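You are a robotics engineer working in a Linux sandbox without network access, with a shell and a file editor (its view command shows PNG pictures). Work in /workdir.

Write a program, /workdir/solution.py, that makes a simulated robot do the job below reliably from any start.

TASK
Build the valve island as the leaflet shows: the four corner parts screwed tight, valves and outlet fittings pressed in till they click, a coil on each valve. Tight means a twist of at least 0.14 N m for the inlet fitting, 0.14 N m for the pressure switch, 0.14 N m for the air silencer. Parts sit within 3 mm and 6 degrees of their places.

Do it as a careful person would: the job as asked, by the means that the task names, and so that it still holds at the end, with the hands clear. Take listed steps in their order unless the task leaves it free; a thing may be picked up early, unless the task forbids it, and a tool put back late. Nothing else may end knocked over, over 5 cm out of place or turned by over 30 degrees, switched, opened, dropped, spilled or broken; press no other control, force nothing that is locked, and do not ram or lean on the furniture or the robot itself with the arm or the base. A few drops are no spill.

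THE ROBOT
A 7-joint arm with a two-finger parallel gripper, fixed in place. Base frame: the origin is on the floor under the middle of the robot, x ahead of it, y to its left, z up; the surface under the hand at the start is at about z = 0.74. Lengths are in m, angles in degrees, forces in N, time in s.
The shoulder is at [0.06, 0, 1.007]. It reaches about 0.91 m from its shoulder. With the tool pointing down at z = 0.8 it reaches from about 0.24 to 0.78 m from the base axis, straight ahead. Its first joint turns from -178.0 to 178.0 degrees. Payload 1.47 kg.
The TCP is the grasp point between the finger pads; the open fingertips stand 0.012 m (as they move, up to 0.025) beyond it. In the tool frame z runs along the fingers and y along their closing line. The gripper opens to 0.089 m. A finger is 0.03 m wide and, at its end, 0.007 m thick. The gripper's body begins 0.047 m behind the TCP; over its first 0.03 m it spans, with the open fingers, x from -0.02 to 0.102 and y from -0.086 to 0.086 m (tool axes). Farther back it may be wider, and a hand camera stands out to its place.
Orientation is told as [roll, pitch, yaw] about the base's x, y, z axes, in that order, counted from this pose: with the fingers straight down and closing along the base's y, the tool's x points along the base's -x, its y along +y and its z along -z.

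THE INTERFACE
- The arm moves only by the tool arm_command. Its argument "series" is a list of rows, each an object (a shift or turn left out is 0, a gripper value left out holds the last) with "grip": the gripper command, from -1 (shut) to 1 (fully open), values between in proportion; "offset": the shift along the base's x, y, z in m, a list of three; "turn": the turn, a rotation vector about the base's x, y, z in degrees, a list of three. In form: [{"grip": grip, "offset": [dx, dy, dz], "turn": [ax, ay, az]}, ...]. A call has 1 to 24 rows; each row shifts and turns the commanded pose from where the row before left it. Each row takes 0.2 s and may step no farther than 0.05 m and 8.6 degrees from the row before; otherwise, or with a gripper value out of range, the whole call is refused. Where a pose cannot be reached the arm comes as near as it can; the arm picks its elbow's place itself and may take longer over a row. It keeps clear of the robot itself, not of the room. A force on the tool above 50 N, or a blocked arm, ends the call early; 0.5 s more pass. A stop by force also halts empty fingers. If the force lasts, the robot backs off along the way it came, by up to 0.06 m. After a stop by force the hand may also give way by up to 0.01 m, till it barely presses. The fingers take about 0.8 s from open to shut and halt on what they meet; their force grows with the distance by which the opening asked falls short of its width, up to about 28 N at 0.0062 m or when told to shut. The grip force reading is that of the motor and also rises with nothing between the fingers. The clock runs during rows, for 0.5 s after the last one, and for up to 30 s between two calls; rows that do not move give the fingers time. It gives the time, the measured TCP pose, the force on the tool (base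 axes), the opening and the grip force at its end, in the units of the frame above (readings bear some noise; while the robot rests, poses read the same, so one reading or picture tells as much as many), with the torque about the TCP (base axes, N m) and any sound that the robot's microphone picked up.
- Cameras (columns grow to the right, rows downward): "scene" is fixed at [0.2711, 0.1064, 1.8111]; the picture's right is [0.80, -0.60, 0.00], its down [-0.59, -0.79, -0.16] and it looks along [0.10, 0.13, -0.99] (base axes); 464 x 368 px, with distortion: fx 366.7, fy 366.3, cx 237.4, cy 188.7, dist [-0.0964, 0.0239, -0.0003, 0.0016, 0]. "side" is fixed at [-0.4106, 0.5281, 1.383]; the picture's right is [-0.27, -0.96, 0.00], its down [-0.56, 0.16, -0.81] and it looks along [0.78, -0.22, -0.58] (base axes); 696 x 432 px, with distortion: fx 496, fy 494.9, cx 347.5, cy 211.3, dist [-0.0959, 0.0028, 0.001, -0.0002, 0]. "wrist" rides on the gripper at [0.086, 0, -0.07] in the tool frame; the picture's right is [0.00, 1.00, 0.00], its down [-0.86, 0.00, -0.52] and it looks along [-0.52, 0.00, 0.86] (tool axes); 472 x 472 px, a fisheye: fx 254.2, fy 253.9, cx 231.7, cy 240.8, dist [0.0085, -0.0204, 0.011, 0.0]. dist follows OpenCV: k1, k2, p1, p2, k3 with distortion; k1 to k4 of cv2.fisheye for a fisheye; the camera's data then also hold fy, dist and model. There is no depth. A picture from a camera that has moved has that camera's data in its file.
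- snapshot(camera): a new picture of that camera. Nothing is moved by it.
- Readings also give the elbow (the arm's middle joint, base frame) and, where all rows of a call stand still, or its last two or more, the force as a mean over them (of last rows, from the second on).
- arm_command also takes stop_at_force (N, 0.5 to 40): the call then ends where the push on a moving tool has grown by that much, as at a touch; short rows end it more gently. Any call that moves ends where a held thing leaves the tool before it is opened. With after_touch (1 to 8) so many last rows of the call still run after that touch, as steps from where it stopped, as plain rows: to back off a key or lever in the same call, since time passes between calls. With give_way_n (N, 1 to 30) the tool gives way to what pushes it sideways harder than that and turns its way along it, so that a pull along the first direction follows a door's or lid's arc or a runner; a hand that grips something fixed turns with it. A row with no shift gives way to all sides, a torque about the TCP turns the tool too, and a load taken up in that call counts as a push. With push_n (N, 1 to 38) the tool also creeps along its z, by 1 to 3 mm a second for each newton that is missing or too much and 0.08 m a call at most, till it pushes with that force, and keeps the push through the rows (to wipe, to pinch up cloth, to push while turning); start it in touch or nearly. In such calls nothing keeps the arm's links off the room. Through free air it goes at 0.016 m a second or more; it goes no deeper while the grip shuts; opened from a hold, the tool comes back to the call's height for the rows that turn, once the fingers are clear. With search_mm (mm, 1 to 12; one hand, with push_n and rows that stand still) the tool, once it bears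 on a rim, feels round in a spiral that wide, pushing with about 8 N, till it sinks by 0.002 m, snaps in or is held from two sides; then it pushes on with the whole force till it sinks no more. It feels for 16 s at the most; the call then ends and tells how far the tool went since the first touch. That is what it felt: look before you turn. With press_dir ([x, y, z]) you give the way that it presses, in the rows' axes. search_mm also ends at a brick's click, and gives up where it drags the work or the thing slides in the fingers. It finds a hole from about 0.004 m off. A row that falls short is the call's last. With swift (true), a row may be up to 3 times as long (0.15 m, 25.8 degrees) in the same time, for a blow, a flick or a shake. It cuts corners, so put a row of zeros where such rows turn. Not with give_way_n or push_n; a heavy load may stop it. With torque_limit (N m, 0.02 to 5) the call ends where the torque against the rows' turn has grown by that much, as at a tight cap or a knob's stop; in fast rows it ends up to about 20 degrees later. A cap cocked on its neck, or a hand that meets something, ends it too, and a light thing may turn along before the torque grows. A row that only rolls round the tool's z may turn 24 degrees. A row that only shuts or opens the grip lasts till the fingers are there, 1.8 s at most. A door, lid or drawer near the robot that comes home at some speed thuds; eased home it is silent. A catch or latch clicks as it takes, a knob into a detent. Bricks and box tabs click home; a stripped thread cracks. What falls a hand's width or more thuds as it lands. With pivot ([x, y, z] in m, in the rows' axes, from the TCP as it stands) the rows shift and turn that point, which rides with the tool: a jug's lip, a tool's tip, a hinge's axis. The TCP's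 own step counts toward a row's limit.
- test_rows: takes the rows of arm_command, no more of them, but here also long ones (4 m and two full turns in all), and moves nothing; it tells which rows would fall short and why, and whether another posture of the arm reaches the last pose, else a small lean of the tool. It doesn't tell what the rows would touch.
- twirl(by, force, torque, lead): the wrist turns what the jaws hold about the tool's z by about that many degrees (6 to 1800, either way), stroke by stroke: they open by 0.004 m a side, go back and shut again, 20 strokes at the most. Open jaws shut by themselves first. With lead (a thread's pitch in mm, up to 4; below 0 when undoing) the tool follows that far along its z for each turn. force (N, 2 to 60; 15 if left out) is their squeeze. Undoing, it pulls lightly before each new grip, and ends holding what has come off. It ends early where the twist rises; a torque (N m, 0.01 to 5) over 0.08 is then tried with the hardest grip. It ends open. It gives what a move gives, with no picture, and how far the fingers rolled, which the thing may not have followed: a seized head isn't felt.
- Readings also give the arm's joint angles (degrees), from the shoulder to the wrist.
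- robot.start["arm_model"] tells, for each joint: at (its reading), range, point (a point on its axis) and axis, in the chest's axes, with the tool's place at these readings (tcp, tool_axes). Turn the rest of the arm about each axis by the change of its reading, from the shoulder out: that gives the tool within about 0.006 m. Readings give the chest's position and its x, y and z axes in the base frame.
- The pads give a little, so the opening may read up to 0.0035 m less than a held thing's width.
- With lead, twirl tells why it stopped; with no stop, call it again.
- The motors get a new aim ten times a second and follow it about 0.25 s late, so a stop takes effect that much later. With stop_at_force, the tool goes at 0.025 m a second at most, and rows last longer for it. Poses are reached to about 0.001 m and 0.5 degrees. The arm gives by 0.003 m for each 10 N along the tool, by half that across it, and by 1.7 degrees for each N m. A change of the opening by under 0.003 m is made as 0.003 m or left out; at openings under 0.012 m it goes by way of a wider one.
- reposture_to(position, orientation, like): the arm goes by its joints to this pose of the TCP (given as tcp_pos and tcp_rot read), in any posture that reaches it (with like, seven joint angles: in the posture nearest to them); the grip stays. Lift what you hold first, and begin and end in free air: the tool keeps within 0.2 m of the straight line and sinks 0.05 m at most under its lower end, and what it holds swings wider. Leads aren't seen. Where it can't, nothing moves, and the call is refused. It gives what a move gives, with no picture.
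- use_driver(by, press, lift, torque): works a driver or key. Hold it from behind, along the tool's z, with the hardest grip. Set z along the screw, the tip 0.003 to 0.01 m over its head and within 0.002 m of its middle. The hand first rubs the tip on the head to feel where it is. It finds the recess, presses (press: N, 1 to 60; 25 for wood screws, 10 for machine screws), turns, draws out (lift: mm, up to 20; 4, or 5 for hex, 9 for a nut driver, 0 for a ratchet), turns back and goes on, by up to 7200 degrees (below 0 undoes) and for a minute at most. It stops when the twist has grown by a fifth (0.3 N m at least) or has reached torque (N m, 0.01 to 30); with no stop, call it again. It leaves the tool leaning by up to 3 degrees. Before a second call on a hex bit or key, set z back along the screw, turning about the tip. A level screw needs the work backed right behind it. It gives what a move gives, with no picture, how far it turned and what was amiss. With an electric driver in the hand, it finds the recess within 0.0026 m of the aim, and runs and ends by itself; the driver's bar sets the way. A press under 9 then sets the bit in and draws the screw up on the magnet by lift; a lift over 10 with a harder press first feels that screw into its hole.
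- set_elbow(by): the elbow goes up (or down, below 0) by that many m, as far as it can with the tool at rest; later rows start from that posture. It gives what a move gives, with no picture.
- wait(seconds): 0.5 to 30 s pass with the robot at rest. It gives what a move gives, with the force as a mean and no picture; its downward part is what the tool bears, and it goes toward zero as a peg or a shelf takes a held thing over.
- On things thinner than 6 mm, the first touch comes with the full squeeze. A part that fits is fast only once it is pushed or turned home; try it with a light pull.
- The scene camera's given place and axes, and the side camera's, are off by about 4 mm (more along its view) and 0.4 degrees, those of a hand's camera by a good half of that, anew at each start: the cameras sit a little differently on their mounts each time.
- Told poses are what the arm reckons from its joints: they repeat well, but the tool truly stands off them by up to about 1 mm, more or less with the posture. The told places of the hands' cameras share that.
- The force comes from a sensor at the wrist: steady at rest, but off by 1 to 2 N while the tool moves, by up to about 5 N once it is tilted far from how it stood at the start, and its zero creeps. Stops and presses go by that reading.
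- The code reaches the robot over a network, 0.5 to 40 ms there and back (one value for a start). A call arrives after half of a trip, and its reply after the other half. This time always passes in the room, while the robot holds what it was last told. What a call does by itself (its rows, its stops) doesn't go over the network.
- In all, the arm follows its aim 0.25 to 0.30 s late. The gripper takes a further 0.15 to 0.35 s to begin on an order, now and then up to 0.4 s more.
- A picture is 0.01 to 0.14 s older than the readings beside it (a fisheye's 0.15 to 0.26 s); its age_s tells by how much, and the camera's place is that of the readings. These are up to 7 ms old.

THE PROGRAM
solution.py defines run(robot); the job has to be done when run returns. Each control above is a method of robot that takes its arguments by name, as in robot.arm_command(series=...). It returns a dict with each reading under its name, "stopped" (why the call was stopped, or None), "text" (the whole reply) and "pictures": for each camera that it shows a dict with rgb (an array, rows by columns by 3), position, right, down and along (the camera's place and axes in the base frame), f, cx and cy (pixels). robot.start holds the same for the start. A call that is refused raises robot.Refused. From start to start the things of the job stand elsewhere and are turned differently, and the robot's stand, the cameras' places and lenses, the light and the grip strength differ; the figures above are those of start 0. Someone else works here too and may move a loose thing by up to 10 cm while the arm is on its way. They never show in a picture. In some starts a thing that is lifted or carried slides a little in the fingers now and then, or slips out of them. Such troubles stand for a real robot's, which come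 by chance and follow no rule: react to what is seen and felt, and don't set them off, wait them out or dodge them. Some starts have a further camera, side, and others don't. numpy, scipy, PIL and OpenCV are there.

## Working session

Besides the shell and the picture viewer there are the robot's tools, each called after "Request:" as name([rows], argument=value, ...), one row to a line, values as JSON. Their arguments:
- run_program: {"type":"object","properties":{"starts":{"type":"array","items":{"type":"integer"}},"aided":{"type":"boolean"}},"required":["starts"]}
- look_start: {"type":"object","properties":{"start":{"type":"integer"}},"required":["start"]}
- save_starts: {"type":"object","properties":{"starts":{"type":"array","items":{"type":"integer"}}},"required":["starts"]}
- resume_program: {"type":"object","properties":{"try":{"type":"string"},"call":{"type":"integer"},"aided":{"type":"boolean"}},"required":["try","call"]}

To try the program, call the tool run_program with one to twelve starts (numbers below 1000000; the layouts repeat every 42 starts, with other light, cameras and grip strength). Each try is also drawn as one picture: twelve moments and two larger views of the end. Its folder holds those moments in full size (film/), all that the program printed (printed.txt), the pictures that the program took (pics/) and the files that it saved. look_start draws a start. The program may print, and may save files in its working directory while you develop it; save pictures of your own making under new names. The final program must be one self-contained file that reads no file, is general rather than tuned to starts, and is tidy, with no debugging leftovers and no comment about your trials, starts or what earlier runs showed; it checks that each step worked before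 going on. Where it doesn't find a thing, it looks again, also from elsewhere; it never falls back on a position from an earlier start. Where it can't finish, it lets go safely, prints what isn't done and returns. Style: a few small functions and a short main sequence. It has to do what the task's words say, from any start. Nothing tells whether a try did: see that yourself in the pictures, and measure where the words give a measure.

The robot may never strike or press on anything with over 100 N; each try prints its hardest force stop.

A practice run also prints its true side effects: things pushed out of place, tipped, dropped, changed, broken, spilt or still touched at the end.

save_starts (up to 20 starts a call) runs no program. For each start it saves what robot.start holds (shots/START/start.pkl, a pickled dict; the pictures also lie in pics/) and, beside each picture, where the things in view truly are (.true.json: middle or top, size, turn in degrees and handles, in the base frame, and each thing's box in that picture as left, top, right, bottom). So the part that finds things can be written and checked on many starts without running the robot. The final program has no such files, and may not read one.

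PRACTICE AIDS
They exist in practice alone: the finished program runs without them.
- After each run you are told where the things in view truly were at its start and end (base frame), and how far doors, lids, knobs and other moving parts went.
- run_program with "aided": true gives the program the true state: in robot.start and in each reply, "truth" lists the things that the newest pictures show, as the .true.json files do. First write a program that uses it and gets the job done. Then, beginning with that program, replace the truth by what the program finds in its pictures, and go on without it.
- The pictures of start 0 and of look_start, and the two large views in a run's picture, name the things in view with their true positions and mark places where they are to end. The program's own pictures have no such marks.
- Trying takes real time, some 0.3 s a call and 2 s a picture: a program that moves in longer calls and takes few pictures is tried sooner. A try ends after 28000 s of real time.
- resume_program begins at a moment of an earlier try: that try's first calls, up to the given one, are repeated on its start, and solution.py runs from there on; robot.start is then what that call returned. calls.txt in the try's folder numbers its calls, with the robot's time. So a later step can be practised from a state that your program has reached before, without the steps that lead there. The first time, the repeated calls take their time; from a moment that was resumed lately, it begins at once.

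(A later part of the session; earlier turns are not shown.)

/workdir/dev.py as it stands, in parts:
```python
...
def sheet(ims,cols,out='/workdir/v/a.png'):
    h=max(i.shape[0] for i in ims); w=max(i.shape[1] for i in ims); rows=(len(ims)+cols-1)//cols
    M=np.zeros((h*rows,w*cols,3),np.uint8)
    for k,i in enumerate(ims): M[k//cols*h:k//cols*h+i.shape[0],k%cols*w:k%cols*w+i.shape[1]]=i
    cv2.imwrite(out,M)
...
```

Request:
run_program(starts=[8400,8401,8402,8403,8404,8405,8406,8407,8408,8409,8410,8411])

```text
start 8400: the program ran to its end; ended at 1705 s after 689 calls; force stops 0; side effects: none; picture: runs/035_start8400/film.png
truly, at the start (base frame, m): valve manifold middle [0.379, 0.348, 0.753], turned -148.0 degrees; solenoid coil middle [0.071, 0.52, 0.767], turned 82.0 degrees; solenoid coil middle [0.225, 0.526, 0.767], turned -1.0 degrees; solenoid coil middle [0.128, 0.465, 0.767], turned 120.0 degrees; solenoid coil middle [0.183, 0.433, 0.767], turned -171.0 degrees; air valve middle [0.171, 0.68, 0.781], turned -45.0 degrees; outlet fitting middle [0.493, 0.153, 0.761], turned -45.0 degrees; outlet fitting middle [0.554, 0.0, 0.747], turned 67.0 degrees; air valve middle [0.337, 0.501, 0.774], turned -34.0 degrees; outlet fitting middle [0.535, 0.111, 0.761], turned -45.0 degrees; outlet fitting middle [0.532, 0.27, 0.747], turned 45.0 degrees; air valve middle [0.214, 0.638, 0.781], turned -45.0 degrees; outlet fitting middle [0.578, 0.068, 0.761], turned -45.0 degrees; outlet fitting middle [0.468, 0.087, 0.747], turned 115.0 degrees; air valve middle [0.299, 0.553, 0.781], turned -45.0 degrees; outlet fitting middle [0.62, 0.026, 0.761], turned -45.0 degrees
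truly, at the end (base frame, m): valve manifold middle [0.379, 0.348, 0.753], turned -148.0 degrees; solenoid coil middle [0.331, 0.304, 0.812], turned 99.0 degrees; solenoid coil middle [0.439, 0.371, 0.812], turned 158.0 degrees; solenoid coil middle [0.403, 0.349, 0.812], turned -85.0 degrees; solenoid coil middle [0.367, 0.326, 0.812], turned -124.0 degrees; air valve middle [0.361, 0.337, 0.793], turned -148.0 degrees; outlet fitting middle [0.369, 0.403, 0.773], turned -75.0 degrees; outlet fitting middle [0.46, 0.337, 0.773], turned -161.0 degrees; air valve middle [0.396, 0.359, 0.793], turned -148.0 degrees; outlet fitting middle [0.405, 0.425, 0.773], turned -72.0 degrees; outlet fitting middle [0.424, 0.315, 0.773], turned -71.0 degrees; air valve middle [0.432, 0.381, 0.792], turned -148.0 degrees; outlet fitting middle [0.333, 0.381, 0.773], turned -34.0 degrees; outlet fitting middle [0.389, 0.293, 0.773], turned -137.0 degrees; air valve middle [0.325, 0.315, 0.793], turned -148.0 degrees; outlet fitting middle [0.298, 0.358, 0.773], turned -29.0 degrees
The valve island is built.

start 8401: the program ran to its end; ended at 1638 s after 670 calls; force stops 0; side effects: none; picture: runs/035_start8401/film.png
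truly, at the start (base frame, m): valve manifold middle [0.436, 0.002, 0.753], turned 29.0 degrees; solenoid coil middle [0.432, 0.362, 0.767], turned 62.0 degrees; solenoid coil middle [0.431, 0.269, 0.767], turned 132.0 degrees; solenoid coil middle [0.355, 0.253, 0.767], turned -21.0 degrees; solenoid coil middle [0.325, 0.412, 0.767], turned 6.0 degrees; air valve middle [0.507, 0.41, 0.781], turned -88.0 degrees; outlet fitting middle [0.355, -0.206, 0.761], turned -89.0 degrees; outlet fitting middle [0.415, -0.205, 0.761], turned -89.0 degrees; air valve middle [0.512, 0.29, 0.781], turned -88.0 degrees; outlet fitting middle [0.355, -0.266, 0.761], turned -89.0 degrees; outlet fitting middle [0.415, -0.265, 0.761], turned -89.0 degrees; air valve middle [0.384, 0.154, 0.774], turned -15.0 degrees; outlet fitting middle [0.291, -0.333, 0.747], turned 175.0 degrees; outlet fitting middle [0.416, -0.325, 0.761], turned -89.0 degrees; air valve middle [0.421, 0.132, 0.751], turned 57.0 degrees; outlet fitting middle [0.298, -0.386, 0.747], turned -82.0 degrees
truly, at the end (base frame, m): valve manifold middle [0.435, 0.001, 0.753], turned 29.0 degrees; solenoid coil middle [0.411, 0.002, 0.812], turned -89.0 degrees; solenoid coil middle [0.375, -0.019, 0.812], turned 11.0 degrees; solenoid coil middle [0.448, 0.022, 0.812], turned 88.0 degrees; solenoid coil middle [0.485, 0.043, 0.812], turned 99.0 degrees; air valve middle [0.38, -0.029, 0.792], turned 29.0 degrees; outlet fitting middle [0.442, -0.054, 0.773], turned -63.0 degrees; outlet fitting middle [0.392, 0.037, 0.773], turned 172.0 degrees; air valve middle [0.417, -0.009, 0.792], turned 29.0 degrees; outlet fitting middle [0.405, -0.075, 0.773], turned -53.0 degrees; outlet fitting middle [0.355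, 0.017, 0.773], turned -164.0 degrees; air valve middle [0.454, 0.011, 0.793], turned 29.0 degrees; outlet fitting middle [0.516, -0.014, 0.773], turned 172.0 degrees; outlet fitting middle [0.429, 0.057, 0.773], turned 120.0 degrees; air valve middle [0.491, 0.032, 0.793], turned 29.0 degrees; outlet fitting middle [0.479, -0.034, 0.773], turned -91.0 degrees
The valve island is built.

start 8402: the program ran to its end; ended at 2188 s after 990 calls; force stops 0; side effects: none; picture: runs/035_start8402/film.png
truly, at the start (base frame, m): valve manifold middle [0.444, 0.02, 0.753], turned -81.0 degrees; solenoid coil middle [0.489, 0.392, 0.767], turned 166.0 degrees; solenoid coil middle [0.393, 0.223, 0.767], turned -53.0 degrees; solenoid coil middle [0.458, 0.226, 0.767], turned 74.0 degrees; solenoid coil middle [0.352, 0.321, 0.767], turned -152.0 degrees; air valve middle [0.577, 0.16, 0.751], turned 175.0 degrees; outlet fitting middle [0.357, -0.19, 0.761], turned -90.0 degrees; outlet fitting middle [0.417, -0.19, 0.761], turned -90.0 degrees; air valve middle [0.515, 0.295, 0.781], turned -89.0 degrees; outlet fitting middle [0.297, -0.274, 0.747], turned -179.0 degrees; outlet fitting middle [0.417, -0.25, 0.761], turned -90.0 degrees; air valve middle [0.514, 0.355, 0.781], turned -89.0 degrees; outlet fitting middle [0.357, -0.31, 0.761], turned -90.0 degrees; outlet fitting middle [0.29, -0.377, 0.747], turned -159.0 degrees; air valve middle [0.516, 0.235, 0.781], turned -89.0 degrees; outlet fitting middle [0.357, -0.37, 0.761], turned -90.0 degrees
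truly, at the end (base frame, m): valve manifold middle [0.444, 0.021, 0.753], turned -81.0 degrees; solenoid coil middle [0.466, -0.04, 0.812], turned -172.0 degrees; solenoid coil middle [0.446, 0.085, 0.812], turned -97.0 degrees; solenoid coil middle [0.452, 0.044, 0.812], turned 14.0 degrees; solenoid coil middle [0.459, 0.001, 0.812], turned -6.0 degrees; air valve middle [0.447, 0.0, 0.793], turned -81.0 degrees; outlet fitting middle [0.396, -0.008, 0.773], turned -174.0 degrees; outlet fitting middle [0.492, 0.049, 0.773], turned -99.0 degrees; air valve middle [0.441, 0.041, 0.793], turned -81.0 degrees; outlet fitting middle [0.402, -0.05, 0.773], turned 47.0 degrees; outlet fitting middle [0.486, 0.091, 0.773], turned -94.0 degrees; air valve middle [0.434, 0.083, 0.793], turned -81.0 degrees; outlet fitting middle [0.383, 0.075, 0.773], turned 32.0 degrees; outlet fitting middle [0.505, -0.034, 0.773], turned 130.0 degrees; air valve middle [0.454, -0.042, 0.793], turned -81.0 degrees; outlet fitting middle [0.389, 0.033, 0.773], turned 56.0 degrees
Looking round again: the part slipped out of the jaws.
Looking round again: the part slipped out of the jaws.
Looking round again: the part slipped out of the jaws.
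Looking round again: the part slipped out of the jaws.
Looking round again: the part slipped out of the jaws.
The valve island is built.

start 8403: the program ran to its end; ended at 1592 s after 634 calls; force stops 0; side effects: none; picture: runs/035_start8403/film.png
truly, at the start (base frame, m): valve manifold middle [0.43, 0.057, 0.753], turned -15.0 degrees; solenoid coil middle [0.278, 0.389, 0.751], turned 98.0 degrees; solenoid coil middle [0.362, 0.215, 0.751], turned -45.0 degrees; solenoid coil middle [0.429, 0.326, 0.767], turned -139.0 degrees; solenoid coil middle [0.369, 0.42, 0.767], turned -164.0 degrees; air valve middle [0.502, 0.46, 0.781], turned -90.0 degrees; outlet fitting middle [0.357, -0.14, 0.761], turned -90.0 degrees; outlet fitting middle [0.417, -0.14, 0.761], turned -90.0 degrees; air valve middle [0.502, 0.34, 0.781], turned -90.0 degrees; outlet fitting middle [0.357, -0.2, 0.761], turned -90.0 degrees; outlet fitting middle [0.293, -0.199, 0.747], turned -42.0 degrees; air valve middle [0.502, 0.4, 0.781], turned -90.0 degrees; outlet fitting middle [0.357, -0.26, 0.761], turned -90.0 degrees; outlet fitting middle [0.417, -0.26, 0.761], turned -90.0 degrees; air valve middle [0.485, 0.225, 0.774], turned 88.0 degrees; outlet fitting middle [0.357, -0.32, 0.761], turned -90.0 degrees
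truly, at the end (base frame, m): valve manifold middle [0.43, 0.056, 0.753], turned -15.0 degrees; solenoid coil middle [0.495, 0.052, 0.812], turned 118.0 degrees; solenoid coil middle [0.454, 0.062, 0.812], turned 177.0 degrees; solenoid coil middle [0.373, 0.085, 0.812], turned -93.0 degrees; solenoid coil middle [0.413, 0.074, 0.812], turned -136.0 degrees; air valve middle [0.37, 0.073, 0.792], turned -15.0 degrees; outlet fitting middle [0.437, 0.0, 0.773], turned 161.0 degrees; outlet fitting middle [0.424, 0.112, 0.773], turned -31.0 degrees; air valve middle [0.41, 0.062, 0.792], turned -15.0 degrees; outlet fitting middle [0.356, 0.022, 0.773], turned 103.0 degrees; outlet fitting middle [0.505, 0.09, 0.773], turned -72.0 degrees; air valve middle [0.451, 0.051, 0.792], turned -15.0 degrees; outlet fitting middle [0.478, -0.011, 0.773], turned -179.0 degrees; outlet fitting middle [0.383, 0.123, 0.773], turned 11.0 degrees; air valve middle [0.491, 0.04, 0.792], turned -15.0 degrees; outlet fitting middle [0.397, 0.011, 0.773], turned 130.0 degrees
The valve island is built.

start 8404: the program ran to its end; ended at 1640 s after 678 calls; force stops 0; side effects: none; picture: runs/035_start8404/film.png
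truly, at the start (base frame, m): valve manifold middle [0.307, 0.343, 0.753], turned -145.0 degrees; solenoid coil middle [0.064, 0.599, 0.767], turned -14.0 degrees; solenoid coil middle [0.12, 0.462, 0.767], turned 58.0 degrees; solenoid coil middle [0.182, 0.473, 0.767], turned -109.0 degrees; solenoid coil middle [0.15, 0.518, 0.767], turned 72.0 degrees; air valve middle [0.096, 0.685, 0.781], turned -47.0 degrees; outlet fitting middle [0.422, 0.153, 0.761], turned -45.0 degrees; outlet fitting middle [0.465, 0.196, 0.761], turned -45.0 degrees; air valve middle [0.178, 0.598, 0.781], turned -47.0 degrees; outlet fitting middle [0.465, 0.111, 0.761], turned -45.0 degrees; outlet fitting middle [0.363, 0.118, 0.747], turned -140.0 degrees; air valve middle [0.148, 0.37, 0.774], turned -79.0 degrees; outlet fitting middle [0.465, 0.276, 0.747], turned 52.0 degrees; outlet fitting middle [0.549, 0.111, 0.761], turned -45.0 degrees; air valve middle [0.219, 0.554, 0.781], turned -47.0 degrees; outlet fitting middle [0.488, -0.009, 0.747], turned -119.0 degrees
truly, at the end (base frame, m): valve manifold middle [0.307, 0.342, 0.753], turned -145.0 degrees; solenoid coil middle [0.296, 0.321, 0.812], turned -31.0 degrees; solenoid coil middle [0.331, 0.344, 0.812], turned -129.0 degrees; solenoid coil middle [0.262, 0.296, 0.812], turned -46.0 degrees; solenoid coil middle [0.365, 0.369, 0.812], turned -105.0 degrees; air valve middle [0.358, 0.379, 0.793], turned -145.0 degrees; outlet fitting middle [0.294, 0.397, 0.773], turned -47.0 degrees; outlet fitting middle [0.354, 0.312, 0.773], turned 171.0 degrees; air valve middle [0.324, 0.355, 0.793], turned -145.0 degrees; outlet fitting middle [0.328, 0.421, 0.773], turned -41.0 degrees; outlet fitting middle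 [0.285, 0.264, 0.773], turned -90.0 degrees; air valve middle [0.289, 0.331, 0.792], turned -145.0 degrees; outlet fitting middle [0.259, 0.373, 0.773], turned 81.0 degrees; outlet fitting middle [0.32, 0.288, 0.773], turned 145.0 degrees; air valve middle [0.255, 0.306, 0.793], turned -145.0 degrees; outlet fitting middle [0.225, 0.348, 0.773], turned 172.0 degrees
The valve island is built.

start 8405: the program ran to its end; ended at 1884 s after 750 calls; force stops 0; side effects: none; picture: runs/035_start8405/film.png
truly, at the start (base frame, m): valve manifold middle [0.41, 0.375, 0.753], turned -46.0 degrees; solenoid coil middle [0.11, 0.429, 0.767], turned -89.0 degrees; solenoid coil middle [-0.004, 0.485, 0.751], turned 133.0 degrees; solenoid coil middle [0.12, 0.518, 0.767], turned 148.0 degrees; solenoid coil middle [0.207, 0.347, 0.751], turned 134.0 degrees; air valve middle [0.136, 0.645, 0.781], turned -45.0 degrees; outlet fitting middle [0.408, 0.064, 0.747], turned -172.0 degrees; outlet fitting middle [0.497, 0.155, 0.761], turned -44.0 degrees; air valve middle [0.221, 0.56, 0.781], turned -45.0 degrees; outlet fitting middle [0.505, 0.246, 0.747], turned 64.0 degrees; outlet fitting middle [0.54, 0.113, 0.761], turned -44.0 degrees; air valve middle [0.178, 0.602, 0.781], turned -45.0 degrees; outlet fitting middle [0.541, 0.028, 0.761], turned -44.0 degrees; outlet fitting middle [0.583, 0.071, 0.761], turned -44.0 degrees; air valve middle [0.263, 0.518, 0.781], turned -45.0 degrees; outlet fitting middle [0.519, -0.043, 0.747], turned -84.0 degrees
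truly, at the end (base frame, m): valve manifold middle [0.41, 0.375, 0.753], turned -46.0 degrees; solenoid coil middle [0.404, 0.399, 0.812], turned 141.0 degrees; solenoid coil middle [0.463, 0.338, 0.812], turned -141.0 degrees; solenoid coil middle [0.375, 0.429, 0.812], turned 29.0 degrees; solenoid coil middle [0.434, 0.368, 0.812], turned -98.0 degrees; air valve middle [0.425, 0.36, 0.793], turned -46.0 degrees; outlet fitting middle [0.387, 0.324, 0.773], turned 28.0 degrees; outlet fitting middle [0.433, 0.426, 0.773], turned -108.0 degrees; air valve middle [0.396, 0.39, 0.793], turned -46.0 degrees; outlet fitting middle [0.358, 0.354, 0.773], turned 12.0 degrees; outlet fitting middle [0.404, 0.456, 0.773], turned -106.0 degrees; air valve middle [0.367, 0.421, 0.793], turned -46.0 degrees; outlet fitting middle [0.329, 0.384, 0.773], turned 13.0 degrees; outlet fitting middle [0.462, 0.396, 0.773], turned 147.0 degrees; air valve middle [0.454, 0.33, 0.793], turned -46.0 degrees; outlet fitting middle [0.416, 0.293, 0.773], turned -14.0 degrees
The valve island is built.

start 8406: the program ran to its end; ended at 1030 s after 386 calls; force stops 0; side effects: none; picture: runs/035_start8406/film.png
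truly, at the start (base frame, m): valve manifold middle [0.395, 0.274, 0.753], turned -38.0 degrees; solenoid coil middle [0.103, 0.566, 0.767], turned -54.0 degrees; solenoid coil middle [0.158, 0.3, 0.751], turned -36.0 degrees; solenoid coil middle [0.238, 0.394, 0.767], turned 4.0 degrees; solenoid coil middle [0.182, 0.513, 0.767], turned 179.0 degrees; air valve middle [0.167, 0.614, 0.781], turned -45.0 degrees; outlet fitting middle [0.493, 0.083, 0.761], turned -45.0 degrees; outlet fitting middle [0.535, 0.125, 0.761], turned -45.0 degrees; air valve middle [0.252, 0.529, 0.781], turned -45.0 degrees; outlet fitting middle [0.535, 0.04, 0.761], turned -45.0 degrees; outlet fitting middle [0.578, 0.083, 0.761], turned -45.0 degrees; air valve middle [0.399, 0.484, 0.751], turned 51.0 degrees; outlet fitting middle [0.578, -0.002, 0.761], turned -45.0 degrees; outlet fitting middle [0.62, 0.04, 0.761], turned -45.0 degrees; air valve middle [0.295, 0.487, 0.781], turned -45.0 degrees; outlet fitting middle [0.62, -0.045, 0.761], turned -45.0 degrees
truly, at the end (base frame, m): valve manifold middle [0.394, 0.273, 0.753], turned -38.0 degrees; solenoid coil middle [0.103, 0.566, 0.767], turned -54.0 degrees; solenoid coil middle [0.158, 0.3, 0.751], turned -36.0 degrees; solenoid coil middle [0.238, 0.394, 0.767], turned 4.0 degrees; solenoid coil middle [0.182, 0.513, 0.767], turned 179.0 degrees; air valve middle [0.167, 0.614, 0.781], turned -45.0 degrees; outlet fitting middle [0.493, 0.083, 0.761], turned -45.0 degrees; outlet fitting middle [0.535, 0.125, 0.761], turned -45.0 degrees; air valve middle [0.252, 0.529, 0.781], turned -45.0 degrees; outlet fitting middle [0.535, 0.04, 0.761], turned -45.0 degrees; outlet fitting middle [0.578, 0.083, 0.761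], turned -45.0 degrees; air valve middle [0.399, 0.484, 0.751], turned 51.0 degrees; outlet fitting middle [0.578, -0.002, 0.761], turned -45.0 degrees; outlet fitting middle [0.62, 0.04, 0.761], turned -45.0 degrees; air valve middle [0.295, 0.487, 0.781], turned -45.0 degrees; outlet fitting middle [0.62, -0.045, 0.761], turned -45.0 degrees
Looking round again: the part slipped out of the jaws.
Looking round again: no inlet was found.
Looking round again: no inlet was found.
Looking round again: no inlet was found.
Looking round again: no inlet was found.
Looking round again: no inlet was found.
Looking round again: no inlet was found.
Looking round again: no inlet was found.
Not done: inlet, switch, orange fitting, orange fitting, orange fitting, orange fitting, green valve, white valve, green valve, red valve, coil, coil, coil, coil, blue fitting, blue fitting, blue fitting, blue fitting

start 8407: the program ran to its end; ended at 2131 s after 922 calls; force stops 0; side effects: none; picture: runs/035_start8407/film.png
truly, at the start (base frame, m): valve manifold middle [0.372, 0.444, 0.753], turned 36.0 degrees; solenoid coil middle [0.07, 0.631, 0.767], turned 24.0 degrees; solenoid coil middle [0.371, 0.661, 0.751], turned 107.0 degrees; solenoid coil middle [0.109, 0.492, 0.751], turned 26.0 degrees; solenoid coil middle [0.198, 0.609, 0.767], turned 170.0 degrees; air valve middle [0.136, 0.786, 0.781], turned -45.0 degrees; outlet fitting middle [0.458, 0.259, 0.761], turned -45.0 degrees; outlet fitting middle [0.5, 0.302, 0.761], turned -45.0 degrees; air valve middle [0.289, 0.584, 0.751], turned 55.0 degrees; outlet fitting middle [0.5, 0.217, 0.761], turned -45.0 degrees; outlet fitting middle [0.542, 0.259, 0.761], turned -45.0 degrees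; air valve middle [0.178, 0.744, 0.781], turned -45.0 degrees; outlet fitting middle [0.542, 0.175, 0.761], turned -45.0 degrees; outlet fitting middle [0.539, 0.083, 0.747], turned -57.0 degrees; air valve middle [0.183, 0.476, 0.753], turned -66.0 degrees; outlet fitting middle [0.496, 0.126, 0.747], turned 4.0 degrees
truly, at the end (base frame, m): valve manifold middle [0.372, 0.444, 0.753], turned 36.0 degrees; solenoid coil middle [0.348, 0.442, 0.812], turned -65.0 degrees; solenoid coil middle [0.382, 0.466, 0.812], turned -142.0 degrees; solenoid coil middle [0.416, 0.491, 0.812], turned -165.0 degrees; solenoid coil middle [0.313, 0.417, 0.812], turned 95.0 degrees; air valve middle [0.389, 0.456, 0.792], turned 36.0 degrees; outlet fitting middle [0.385, 0.389, 0.773], turned -55.0 degrees; outlet fitting middle [0.291, 0.449, 0.773], turned -179.0 degrees; air valve middle [0.355, 0.432, 0.792], turned 36.0 degrees; outlet fitting middle [0.419, 0.414, 0.773], turned -25.0 degrees; outlet fitting middle [0.359, 0.498, 0.773], turned 131.0 degrees; air valve middle [0.321, 0.407, 0.793], turned 36.0 degrees; outlet fitting middle [0.351, 0.365, 0.773], turned -32.0 degrees; outlet fitting middle [0.393, 0.523, 0.773], turned 100.0 degrees; air valve middle [0.423, 0.481, 0.793], turned 36.0 degrees; outlet fitting middle [0.454, 0.438, 0.773], turned -28.0 degrees
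Looking round again: the part slipped out of the jaws.
Looking round again: the switch is not where it was.
Looking round again: the part slipped out of the jaws.
Looking round again: the part slipped out of the jaws.
Looking round again: the part slipped out of the jaws.
The valve island is built.

start 8408: the program ran to its end; ended at 1874 s after 798 calls; force stops 0; side effects: none; picture: runs/035_start8408/film.png
truly, at the start (base frame, m): valve manifold middle [0.415, 0.266, 0.753], turned 29.0 degrees; solenoid coil middle [-0.008, 0.461, 0.751], turned 157.0 degrees; solenoid coil middle [0.275, 0.383, 0.751], turned 28.0 degrees; solenoid coil middle [0.216, 0.324, 0.751], turned 33.0 degrees; solenoid coil middle [0.117, 0.446, 0.767], turned 50.0 degrees; air valve middle [0.171, 0.61, 0.781], turned -45.0 degrees; outlet fitting middle [0.493, 0.083, 0.761], turned -45.0 degrees; outlet fitting middle [0.535, 0.125, 0.761], turned -45.0 degrees; air valve middle [0.256, 0.525, 0.781], turned -45.0 degrees; outlet fitting middle [0.535, 0.04, 0.761], turned -45.0 degrees; outlet fitting middle [0.482, 0.013, 0.747], turned 50.0 degrees; air valve middle [0.214, 0.567, 0.781], turned -45.0 degrees; outlet fitting middle [0.578, -0.002, 0.761], turned -45.0 degrees; outlet fitting middle [0.62, 0.04, 0.761], turned -45.0 degrees; air valve middle [0.362, 0.463, 0.774], turned 136.0 degrees; outlet fitting middle [0.539, -0.058, 0.747], turned -142.0 degrees
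truly, at the end (base frame, m): valve manifold middle [0.415, 0.265, 0.753], turned 30.0 degrees; solenoid coil middle [0.464, 0.307, 0.812], turned -46.0 degrees; solenoid coil middle [0.391, 0.266, 0.812], turned 10.0 degrees; solenoid coil middle [0.428, 0.287, 0.812], turned -61.0 degrees; solenoid coil middle [0.355, 0.245, 0.812], turned 94.0 degrees; air valve middle [0.433, 0.276, 0.793], turned 30.0 degrees; outlet fitting middle [0.386, 0.189, 0.773], turned 168.0 degrees; outlet fitting middle [0.372, 0.3, 0.773], turned 3.0 degrees; air valve middle [0.397, 0.255, 0.793], turned 30.0 degrees; outlet fitting middle [0.459, 0.23, 0.773], turned -165.0 degrees; outlet fitting middle [0.445, 0.342, 0.773], turned -34.0 degrees; air valve middle [0.36, 0.235, 0.792], turned 30.0 degrees; outlet fitting middle [0.423, 0.21, 0.773], turned 158.0 degrees; outlet fitting middle [0.408, 0.321, 0.773], turned -9.0 degrees; air valve middle [0.47, 0.296, 0.793], turned 30.0 degrees; outlet fitting middle [0.496, 0.251, 0.773], turned 47.0 degrees
Looking round again: the part slipped out of the jaws.
Looking round again: the part slipped out of the jaws.
The valve island is built.

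start 8409: the program ran to its end; ended at 2429 s after 1045 calls; force stops 0; side effects: none; picture: runs/035_start8409/film.png
truly, at the start (base frame, m): valve manifold middle [0.458, 0.344, 0.753], turned -45.0 degrees; solenoid coil middle [0.21, 0.357, 0.767], turned -52.0 degrees; solenoid coil middle [0.351, 0.468, 0.751], turned -133.0 degrees; solenoid coil middle [0.078, 0.485, 0.767], turned 158.0 degrees; solenoid coil middle [0.196, 0.413, 0.767], turned -163.0 degrees; air valve middle [0.179, 0.624, 0.781], turned -44.0 degrees; outlet fitting middle [0.528, 0.118, 0.761], turned -45.0 degrees; outlet fitting middle [0.574, 0.239, 0.747], turned 13.0 degrees; air valve middle [0.286, 0.324, 0.751], turned 98.0 degrees; outlet fitting middle [0.571, 0.076, 0.761], turned -45.0 degrees; outlet fitting middle [0.613, 0.118, 0.761], turned -45.0 degrees; air valve middle [0.439, 0.523, 0.751], turned -122.0 degrees; outlet fitting middle [0.52, 0.035, 0.747], turned -71.0 degrees; outlet fitting middle [0.656, 0.076, 0.761], turned -45.0 degrees; air valve middle [0.309, 0.499, 0.781], turned -44.0 degrees; outlet fitting middle [0.655, -0.009, 0.761], turned -45.0 degrees
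truly, at the end (base frame, m): valve manifold middle [0.457, 0.344, 0.753], turned -45.0 degrees; solenoid coil middle [0.421, 0.397, 0.812], turned 154.0 degrees; solenoid coil middle [0.511, 0.308, 0.812], turned 150.0 degrees; solenoid coil middle [0.481, 0.338, 0.812], turned -151.0 degrees; solenoid coil middle [0.451, 0.368, 0.812], turned 27.0 degrees; air valve middle [0.413, 0.389, 0.793], turned -45.0 degrees; outlet fitting middle [0.376, 0.352, 0.773], turned -68.0 degrees; outlet fitting middle [0.509, 0.366, 0.773], turned 14.0 degrees; air valve middle [0.443, 0.359, 0.793], turned -45.0 degrees; outlet fitting middle [0.406, 0.322, 0.773], turned -51.0 degrees; outlet fitting middle [0.449, 0.425, 0.773], turned -154.0 degrees; air valve middle [0.472, 0.329, 0.793], turned -45.0 degrees; outlet fitting middle [0.465, 0.263, 0.773], turned -64.0 degrees; outlet fitting middle [0.479, 0.396, 0.773], turned 163.0 degrees; air valve middle [0.502, 0.3, 0.793], turned -45.0 degrees; outlet fitting middle [0.435, 0.292, 0.773], turned -64.0 degrees
Looking round again: the part slipped out of the jaws.
Looking round again: no green valve was found.
Looking round again: no green valve was found.
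Looking round again: no green valve was found.
Looking round again: no green valve was found.
Looking round again: no green valve was found.
The valve island is built.

start 8410: the program ran to its end; ended at 1738 s after 711 calls; force stops 0; side effects: none; picture: runs/035_start8410/film.png
truly, at the start (base frame, m): valve manifold middle [0.401, 0.354, 0.753], turned 145.0 degrees; solenoid coil middle [0.114, 0.551, 0.767], turned -76.0 degrees; solenoid coil middle [0.002, 0.537, 0.767], turned -106.0 degrees; solenoid coil middle [0.036, 0.476, 0.767], turned -35.0 degrees; solenoid coil middle [0.14, 0.462, 0.767], turned -125.0 degrees; air valve middle [0.136, 0.645, 0.781], turned -45.0 degrees; outlet fitting middle [0.448, 0.042, 0.747], turned -45.0 degrees; outlet fitting middle [0.5, 0.16, 0.761], turned -45.0 degrees; air valve middle [0.221, 0.56, 0.781], turned -45.0 degrees; outlet fitting middle [0.488, -0.001, 0.747], turned -119.0 degrees; outlet fitting middle [0.499, 0.075, 0.761], turned 56.0 degrees; air valve middle [0.178, 0.602, 0.781], turned -45.0 degrees; outlet fitting middle [0.542, 0.033, 0.761], turned -45.0 degrees; outlet fitting middle [0.585, 0.076, 0.761], turned -45.0 degrees; air valve middle [0.184, 0.331, 0.751], turned -156.0 degrees; outlet fitting middle [0.542, 0.118, 0.761], turned -172.0 degrees
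truly, at the end (base frame, m): valve manifold middle [0.401, 0.354, 0.753], turned 145.0 degrees; solenoid coil middle [0.446, 0.308, 0.812], turned 61.0 degrees; solenoid coil middle [0.377, 0.356, 0.812], turned -124.0 degrees; solenoid coil middle [0.342, 0.38, 0.812], turned -52.0 degrees; solenoid coil middle [0.412, 0.332, 0.812], turned -12.0 degrees; air valve middle [0.384, 0.366, 0.793], turned 145.0 degrees; outlet fitting middle [0.379, 0.432, 0.773], turned -152.0 degrees; outlet fitting middle [0.354, 0.323, 0.773], turned 62.0 degrees; air valve middle [0.418, 0.342, 0.793], turned 145.0 degrees; outlet fitting middle [0.413, 0.408, 0.773], turned 71.0 degrees; outlet fitting middle [0.32, 0.347, 0.773], turned 134.0 degrees; air valve middle [0.453, 0.318, 0.792], turned 145.0 degrees; outlet fitting middle [0.448, 0.384, 0.773], turned -52.0 degrees; outlet fitting middle [0.423, 0.275, 0.773], turned 141.0 degrees; air valve middle [0.349, 0.39, 0.793], turned 145.0 degrees; outlet fitting middle [0.482, 0.361, 0.773], turned 28.0 degrees
Looking round again: the part slipped out of the jaws.
Looking round again: the part slipped out of the jaws.
The valve island is built.

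start 8411: the program ran to its end; ended at 1011 s after 388 calls; force stops 0; side effects: none; picture: runs/035_start8411/film.png
truly, at the start (base frame, m): valve manifold middle [0.397, 0.442, 0.753], turned -41.0 degrees; solenoid coil middle [0.076, 0.602, 0.767], turned 44.0 degrees; solenoid coil middle [0.023, 0.61, 0.767], turned 26.0 degrees; solenoid coil middle [0.112, 0.646, 0.767], turned 135.0 degrees; solenoid coil middle [0.219, 0.64, 0.767], turned -45.0 degrees; air valve middle [0.136, 0.716, 0.781], turned -45.0 degrees; outlet fitting middle [0.458, 0.189, 0.761], turned -45.0 degrees; outlet fitting middle [0.5, 0.231, 0.761], turned -45.0 degrees; air valve middle [0.193, 0.412, 0.751], turned -140.0 degrees; outlet fitting middle [0.5, 0.146, 0.761], turned -45.0 degrees; outlet fitting middle [0.542, 0.189, 0.761], turned -45.0 degrees; air valve middle [0.178, 0.673, 0.781], turned -45.0 degrees; outlet fitting middle [0.542, 0.104, 0.761], turned -45.0 degrees; outlet fitting middle [0.502, 0.056, 0.747], turned -147.0 degrees; air valve middle [0.263, 0.588, 0.781], turned -45.0 degrees; outlet fitting middle [0.585, 0.061, 0.761], turned -45.0 degrees
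truly, at the end (base frame, m): valve manifold middle [0.397, 0.442, 0.753], turned -41.0 degrees; solenoid coil middle [0.076, 0.602, 0.767], turned 44.0 degrees; solenoid coil middle [0.023, 0.61, 0.767], turned 25.0 degrees; solenoid coil middle [0.112, 0.646, 0.767], turned 135.0 degrees; solenoid coil middle [0.218, 0.64, 0.767], turned -45.0 degrees; air valve middle [0.136, 0.715, 0.781], turned -45.0 degrees; outlet fitting middle [0.458, 0.189, 0.761], turned -45.0 degrees; outlet fitting middle [0.5, 0.231, 0.761], turned -45.0 degrees; air valve middle [0.193, 0.412, 0.751], turned -140.0 degrees; outlet fitting middle [0.5, 0.146, 0.761], turned -45.0 degrees; outlet fitting middle [0.542, 0.189, 0.761], turned -45.0 degrees; air valve middle [0.178, 0.673, 0.781], turned -45.0 degrees; outlet fitting middle [0.542, 0.104, 0.761], turned -45.0 degrees; outlet fitting middle [0.502, 0.056, 0.747], turned -147.0 degrees; air valve middle [0.16, 0.528, 0.79], turned 180.0 degrees; outlet fitting middle [0.585, 0.061, 0.761], turned -45.0 degrees
Looking round again: the silencer did not come tight.
Looking round again: no silencer lies where the fingers can take it.
Looking round again: no silencer lies where the fingers can take it.
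Looking round again: no silencer lies where the fingers can take it.
Looking round again: no silencer lies where the fingers can take it.
Looking round again: no silencer lies where the fingers can take it.
Looking round again: no silencer lies where the fingers can take it.
Looking round again: no silencer lies where the fingers can take it.
Looking round again: no silencer lies where the fingers can take it.
Not done: silencer, inlet, switch, orange fitting, orange fitting, orange fitting, orange fitting, green valve, white valve, green valve, red valve, coil, coil, coil, coil, blue fitting, blue fitting, blue fitting, blue fitting
```

View /workdir/runs/035_start8411/film.png

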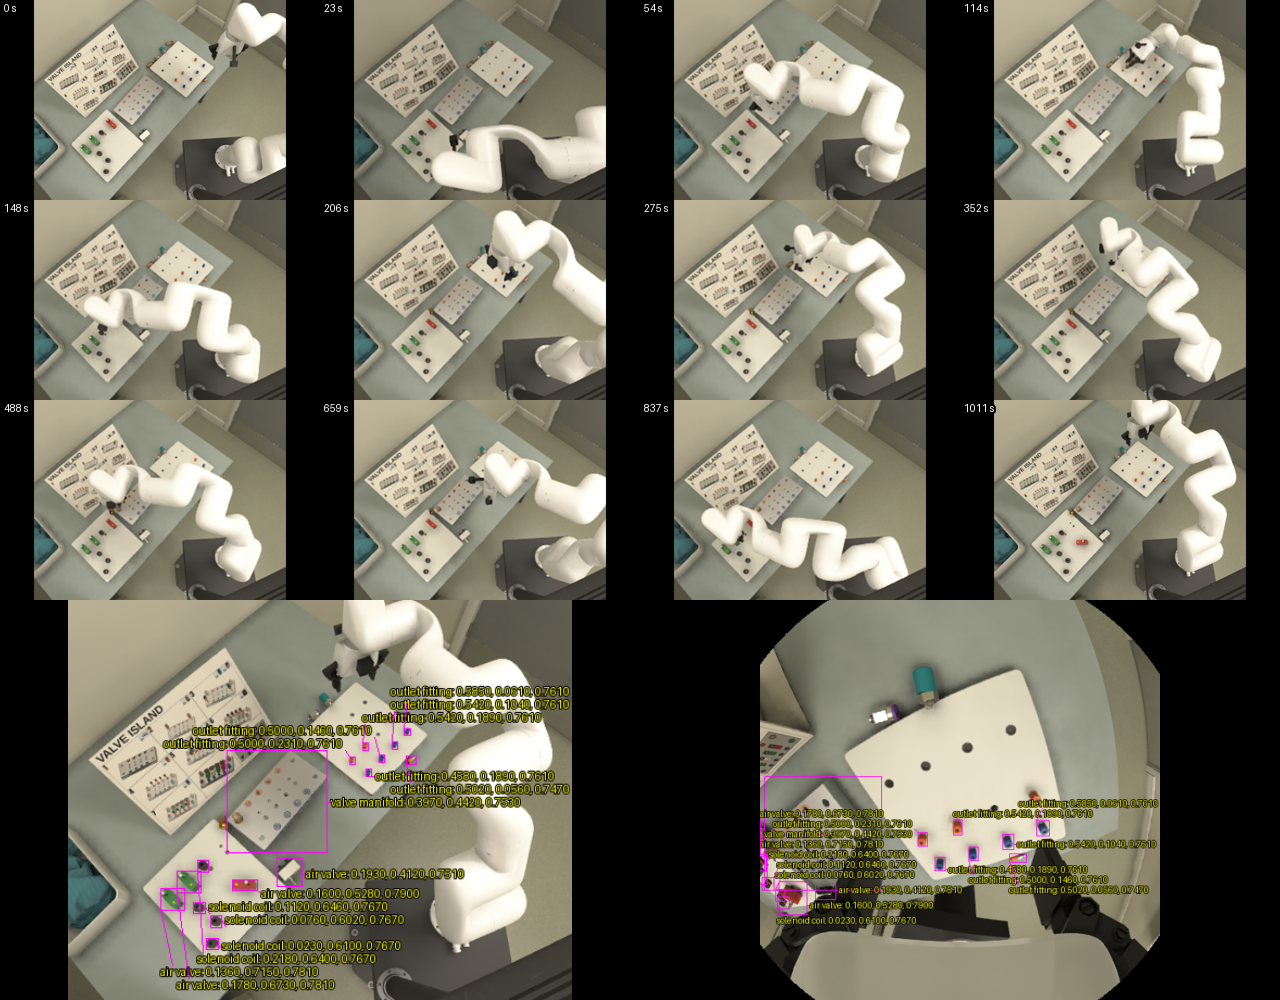

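```bash
cd /workdir && ls runs/035_start8411/pics | head -30; ls runs/035_start8411/pics | wc -l; grep -n -i "twirl" runs/035_start8411/calls.txt | cut -c1-300; sed -n 1,3p runs/035_start8411/calls.txt | cut -c1-300; cat runs/035_start8411/printed.txt | head -5
```

```text
000_scene.json
000_scene.png
000_side.json
000_side.png
000_wrist.json
000_wrist.png
002_scene.json
002_scene.png
007_wrist.json
007_wrist.png
010_wrist.json
010_wrist.png
012_wrist.json
012_wrist.png
014_wrist.json
014_wrist.png
017_wrist.json
017_wrist.png
020_wrist.json
020_wrist.png
022_wrist.json
022_wrist.png
027_wrist.json
027_wrist.png
030_wrist.json
030_wrist.png
032_wrist.json
032_wrist.png
034_wrist.json
034_wrist.png
306
76:76 182.4 s twirl
77:77 184.5 s twirl
78:78 186.6 s twirl
79:79 188.6 s twirl
169:169 439.8 s twirl
170:170 463.0 s twirl
1 1.2 s arm_command
2 1.2 s snapshot
3 2.4 s arm_command
Looking round again: the silencer did not come tight.
Looking round again: no silencer lies where the fingers can take it.
Looking round again: no silencer lies where the fingers can take it.
Looking round again: no silencer lies where the fingers can take it.
Looking round again: no silencer lies where the fingers can take it.
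```

```bash
cd /workdir && sed -n 60,100p runs/035_start8411/calls.txt | tr '\n' ';'; cat > solution.py <<'E'
def run(robot):
    print(robot.start["text"][:900])
    for k in range(3):
        r = robot.twirl(by=1800, force=20, torque=0.2, lead=2.0)
        print('STOPPED', r["stopped"]); print(r["text"])
    robot.snapshot(camera="wrist"); robot.snapshot(camera="side")
E
grep -h "twirl" runs/029_start27[0-3]/log.txt | cut -c1-420 | head -8
```

```text
60 132.8 s set_elbow;61 134.0 s arm_command;62 134.0 s snapshot;63 137.8 s arm_command;64 140.2 s arm_command;65 141.5 s arm_command;66 142.5 s arm_command;67 142.5 s snapshot;68 144.8 s arm_command;69 148.0 s arm_command;70 148.0 s snapshot;71 151.1 s arm_command;72 152.9 s arm_command;73 152.9 s snapshot;74 154.7 s arm_command;75 158.4 s arm_command;76 182.4 s twirl;77 184.5 s twirl;78 186.6 s twirl;79 188.6 s twirl;80 189.8 s arm_command;81 193.2 s arm_command;82 197.4 s arm_command;83 197.4 s snapshot;84 201.7 s arm_command;85 201.8 s snapshot;86 206.1 s arm_command;87 206.1 s snapshot;88 210.0 s arm_command;89 210.0 s snapshot;90 214.5 s arm_command;91 214.5 s snapshot;92 216.3 s arm_command;93 216.4 s snapshot;94 218.4 s arm_command;95 218.4 s snapshot;96 220.3 s arm_command;97 220.3 s snapshot;98 229.1 s arm_command;99 229.2 s snapshot;100 231.1 s arm_command;[100 292]   twirl h 0.12 off [-0.46 -0.03] F [ 0.1  0.3 -0.3]  -16.4 ['fingers rolled: 1056.0', 'strokes: 8', 'stopped: the twist at the wrist rose to the torque asked for']
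[142 445]   twirl h 0.06 off [-0.87 -0.44] F [ 0.1 -0.2  0.1]  84.4 ['fingers rolled: 1059.0', 'strokes: 8', 'stopped: the twist at the wrist rose to the torque asked for']
[164 539]   twirl h -0.12 off [ 0.64 -0.25] F [-0.4 -0.3  0.2]  157.3 ['fingers rolled: 940.0', 'strokes: 6']
[165 564]   twirl h -0.23 off [1.13 0.44] F [ 0.3 -0.4  0.3]  58.1 ['fingers rolled: 108.0', 'strokes: 3', 'stopped: the twist at the wrist rose to the torque asked for']
[187 667]   twirl h 0.38 off [-1.41  0.39] F [-0.4 -0.3  0.2]  142.5 ['fingers rolled: 1030.0', 'strokes: 6']
[188 690]   twirl h 0.08 off [-0.16 -0.55] F [ 0.4 -0.2  0.1]  20.6 ['fingers rolled: 32.0', 'strokes: 3', 'stopped: the twist at the wrist rose to the torque asked for']
[54 171]   twirl h 1.24 off [-0.67  0.24] F [-0.   0.1  0.5]  154.0 ['fingers rolled: 1030.0', 'strokes: 7']
[55 192]   twirl h 1.14 off [ 0.92 -0.11] F [ 0.  -0.2  0.4]  -38.6 ['fingers rolled: 30.0', 'strokes: 2', 'stopped: the twist at the wrist rose to the torque asked for']
```

Request:
resume_program(try="035_start8411", call=75)

```text
start 8411: the program ran to its end; ended at 181 s after 5 calls; force stops 0; side effects: none; picture: runs/036_start8411/film.png
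truly, at the start (base frame, m): valve manifold middle [0.397, 0.442, 0.753], turned -41.0 degrees; solenoid coil middle [0.076, 0.602, 0.767], turned 44.0 degrees; solenoid coil middle [0.023, 0.61, 0.767], turned 26.0 degrees; solenoid coil middle [0.112, 0.646, 0.767], turned 135.0 degrees; solenoid coil middle [0.219, 0.64, 0.767], turned -45.0 degrees; air valve middle [0.136, 0.716, 0.781], turned -45.0 degrees; outlet fitting middle [0.458, 0.189, 0.761], turned -45.0 degrees; outlet fitting middle [0.5, 0.231, 0.761], turned -45.0 degrees; air valve middle [0.193, 0.412, 0.751], turned -140.0 degrees; outlet fitting middle [0.5, 0.146, 0.761], turned -45.0 degrees; outlet fitting middle [0.542, 0.189, 0.761], turned -45.0 degrees; air valve middle [0.178, 0.673, 0.781], turned -45.0 degrees; outlet fitting middle [0.542, 0.104, 0.761], turned -45.0 degrees; outlet fitting middle [0.502, 0.056, 0.747], turned -147.0 degrees; air valve middle [0.263, 0.588, 0.781], turned -45.0 degrees; outlet fitting middle [0.585, 0.061, 0.761], turned -45.0 degrees
truly, at the end (base frame, m): valve manifold middle [0.397, 0.442, 0.753], turned -41.0 degrees; solenoid coil middle [0.076, 0.602, 0.767], turned 44.0 degrees; solenoid coil middle [0.023, 0.61, 0.767], turned 26.0 degrees; solenoid coil middle [0.112, 0.646, 0.767], turned 135.0 degrees; solenoid coil middle [0.219, 0.64, 0.767], turned -45.0 degrees; air valve middle [0.136, 0.716, 0.781], turned -45.0 degrees; outlet fitting middle [0.458, 0.189, 0.761], turned -45.0 degrees; outlet fitting middle [0.5, 0.231, 0.761], turned -45.0 degrees; air valve middle [0.193, 0.412, 0.751], turned -140.0 degrees; outlet fitting middle [0.5, 0.146, 0.761], turned -45.0 degrees; outlet fitting middle [0.542, 0.189, 0.761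], turned -45.0 degrees; air valve middle [0.178, 0.673, 0.781], turned -45.0 degrees; outlet fitting middle [0.542, 0.104, 0.761], turned -45.0 degrees; outlet fitting middle [0.502, 0.056, 0.747], turned -147.0 degrees; air valve middle [0.262, 0.588, 0.781], turned -43.0 degrees; outlet fitting middle [0.585, 0.061, 0.761], turned -45.0 degrees
t: 158.4
tcp_pos: [0.3072, 0.5752, 0.805]
tcp_rot: [-0.1, 0.1, 123.8]
contact_force: [-0.5, -0.3, 4.0]
mean force: [-0.59, -0.26, 4.7]
ft_torque: [0.05, 0.01, 0.0]
width: 0.0216
gripper_force: 27.6
joint angles: [73.3, 40.8, -8.5, 86.5, 6.7, 53.2, 119.1]
elbow: [0.1339, 0.2192, 1.1951]
joints allow a turn about the tool's z of: [70.0, -330.0]
chest position: [0.0001, -0.0002, 1.0069]
chest axes: [[1.0, 0.0, 0.0], [0.0, 1.0, 0.0001], [0.0, -0.0001, 1.0]]
STOPPED the grip shut on nothing
t: 176.7
tcp_pos: [0.3069, 0.5756, 0.8057]
tcp_rot: [0.2, -0.4, -106.3]
contact_force: [-0.1, -0.2, 0.2]
mean force: [0.02, 0.0, 1.38]
ft_torque: [0.04, -0.02, 0.0]
width: 0.0
gripper_force: 22.9
joint angles: [53.8, 42.1, 17.2, 85.5, -14.2, 55.0, 1.3]
elbow: [0.1861, 0.1979, 1.1909]
chest position: [0.0001, -0.0001, 1.0069]
chest axes: [[1.0, 0.0, 0.0], [0.0, 1.0, 0.0], [0.0, 0.0, 1.0]]
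fingers rolled: 50.0
strokes: 1
stopped: the grip shut on nothing
STOPPED the jaws are shut, and hold nothing
t: 178.7
tcp_pos: [0.3068, 0.5757, 0.8058]
tcp_rot: [0.2, -0.4, -106.3]
contact_force: [0.1, -0.1, 0.3]
mean force: [-0.02, -0.2, 0.25]
ft_torque: [0.02, 0.02, -0.01]
width: 0.0
gripper_force: 22.0
joint angles: [53.8, 42.1, 17.2, 85.5, -14.2, 55.0, 1.4]
elbow: [0.185, 0.1979, 1.1909]
chest position: [0.0001, -0.0001, 1.0069]
chest axes: [[1.0, 0.0, 0.0], [0.0, 1.0, 0.0], [0.0, 0.0, 1.0]]
fingers rolled: 0.0
strokes: 0
stopped: the jaws are shut, and hold nothing
STOPPED the jaws are shut, and hold nothing
t: 180.8
tcp_pos: [0.3068, 0.5757, 0.8058]
tcp_rot: [0.2, -0.4, -106.3]
contact_force: [0.0, -0.2, 0.2]
mean force: [-0.03, -0.21, 0.27]
ft_torque: [0.03, 0.0, 0.0]
width: 0.0
gripper_force: 23.0
joint angles: [53.8, 42.1, 17.2, 85.5, -14.2, 55.0, 1.4]
elbow: [0.185, 0.1979, 1.1909]
chest position: [0.0001, -0.0001, 1.0069]
chest axes: [[1.0, 0.0, 0.0], [0.0, 1.0, 0.0], [0.0, 0.0, 1.0]]
fingers rolled: 0.0
strokes: 0
stopped: the jaws are shut, and hold nothing
```

```bash
cd /workdir && cp sol_035.py solution.py
```

```text
(no output)
```

```bash
cd /workdir && python3 - <<'E'
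from dev import *
ims=[]
for n in ('062','067','070','073'):
    i=cv2.imread(f'runs/035_start8411/pics/{n}_wrist.png'); cv2.putText(i,n,(4,16),0,.55,(0,255,255),1); ims.append(i)
for f in sorted(glob.glob('runs/036_start8411/pics/*wrist.png'))[-1:]+['runs/035_start8411/pics/083_wrist.png']: ims.append(cv2.imread(f))
sheet(ims,3)
E
sed -n 36,60p runs/035_start8411/calls.txt | tr '\n' ';'; ls runs/036_start8411/pics
```

```text
36 60.5 s snapshot;37 62.7 s arm_command;38 62.7 s snapshot;39 94.7 s arm_command;40 94.7 s snapshot;41 96.8 s arm_command;42 96.8 s snapshot;43 101.0 s arm_command;44 103.4 s arm_command;45 104.5 s arm_command;46 105.5 s arm_command;47 105.5 s snapshot;48 107.8 s arm_command;49 111.6 s arm_command;50 111.7 s snapshot;51 114.0 s arm_command;52 116.1 s arm_command;53 117.2 s arm_command;54 118.2 s arm_command;55 121.0 s arm_command;56 126.9 s arm_command;57 130.3 s arm_command;58 130.3 s snapshot;59 131.7 s arm_command;60 132.8 s set_elbow;098_wrist.json
098_wrist.png
099_side.json
099_side.png[ WARN:0@1.279] global loadsave.cpp:275 findDecoder imread_('runs/035_start8411/pics/062_wrist.png'): can't open/read file: check file path/integrity
[ WARN:0@1.279] global loadsave.cpp:275 findDecoder imread_('runs/035_start8411/pics/067_wrist.png'): can't open/read file: check file path/integrity
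[ WARN:0@1.279] global loadsave.cpp:275 findDecoder imread_('runs/035_start8411/pics/070_wrist.png'): can't open/read file: check file path/integrity
[ WARN:0@1.279] global loadsave.cpp:275 findDecoder imread_('runs/035_start8411/pics/073_wrist.png'): can't open/read file: check file path/integrity
[ WARN:0@1.291] global loadsave.cpp:275 findDecoder imread_('runs/035_start8411/pics/083_wrist.png'): can't open/read file: check file path/integrity
Traceback (most recent call last):
  File "<stdin>", line 6, in <module>
  File "/workdir/dev.py", line 20, in sheet
    h=max(i.shape[0] for i in ims); w=max(i.shape[1] for i in ims); rows=(len(ims)+cols-1)//cols
  File "/workdir/dev.py", line 20, in <genexpr>
    h=max(i.shape[0] for i in ims); w=max(i.shape[1] for i in ims); rows=(len(ims)+cols-1)//cols
          ^^^^^^^
AttributeError: 'NoneType' object has no attribute 'shape'
```

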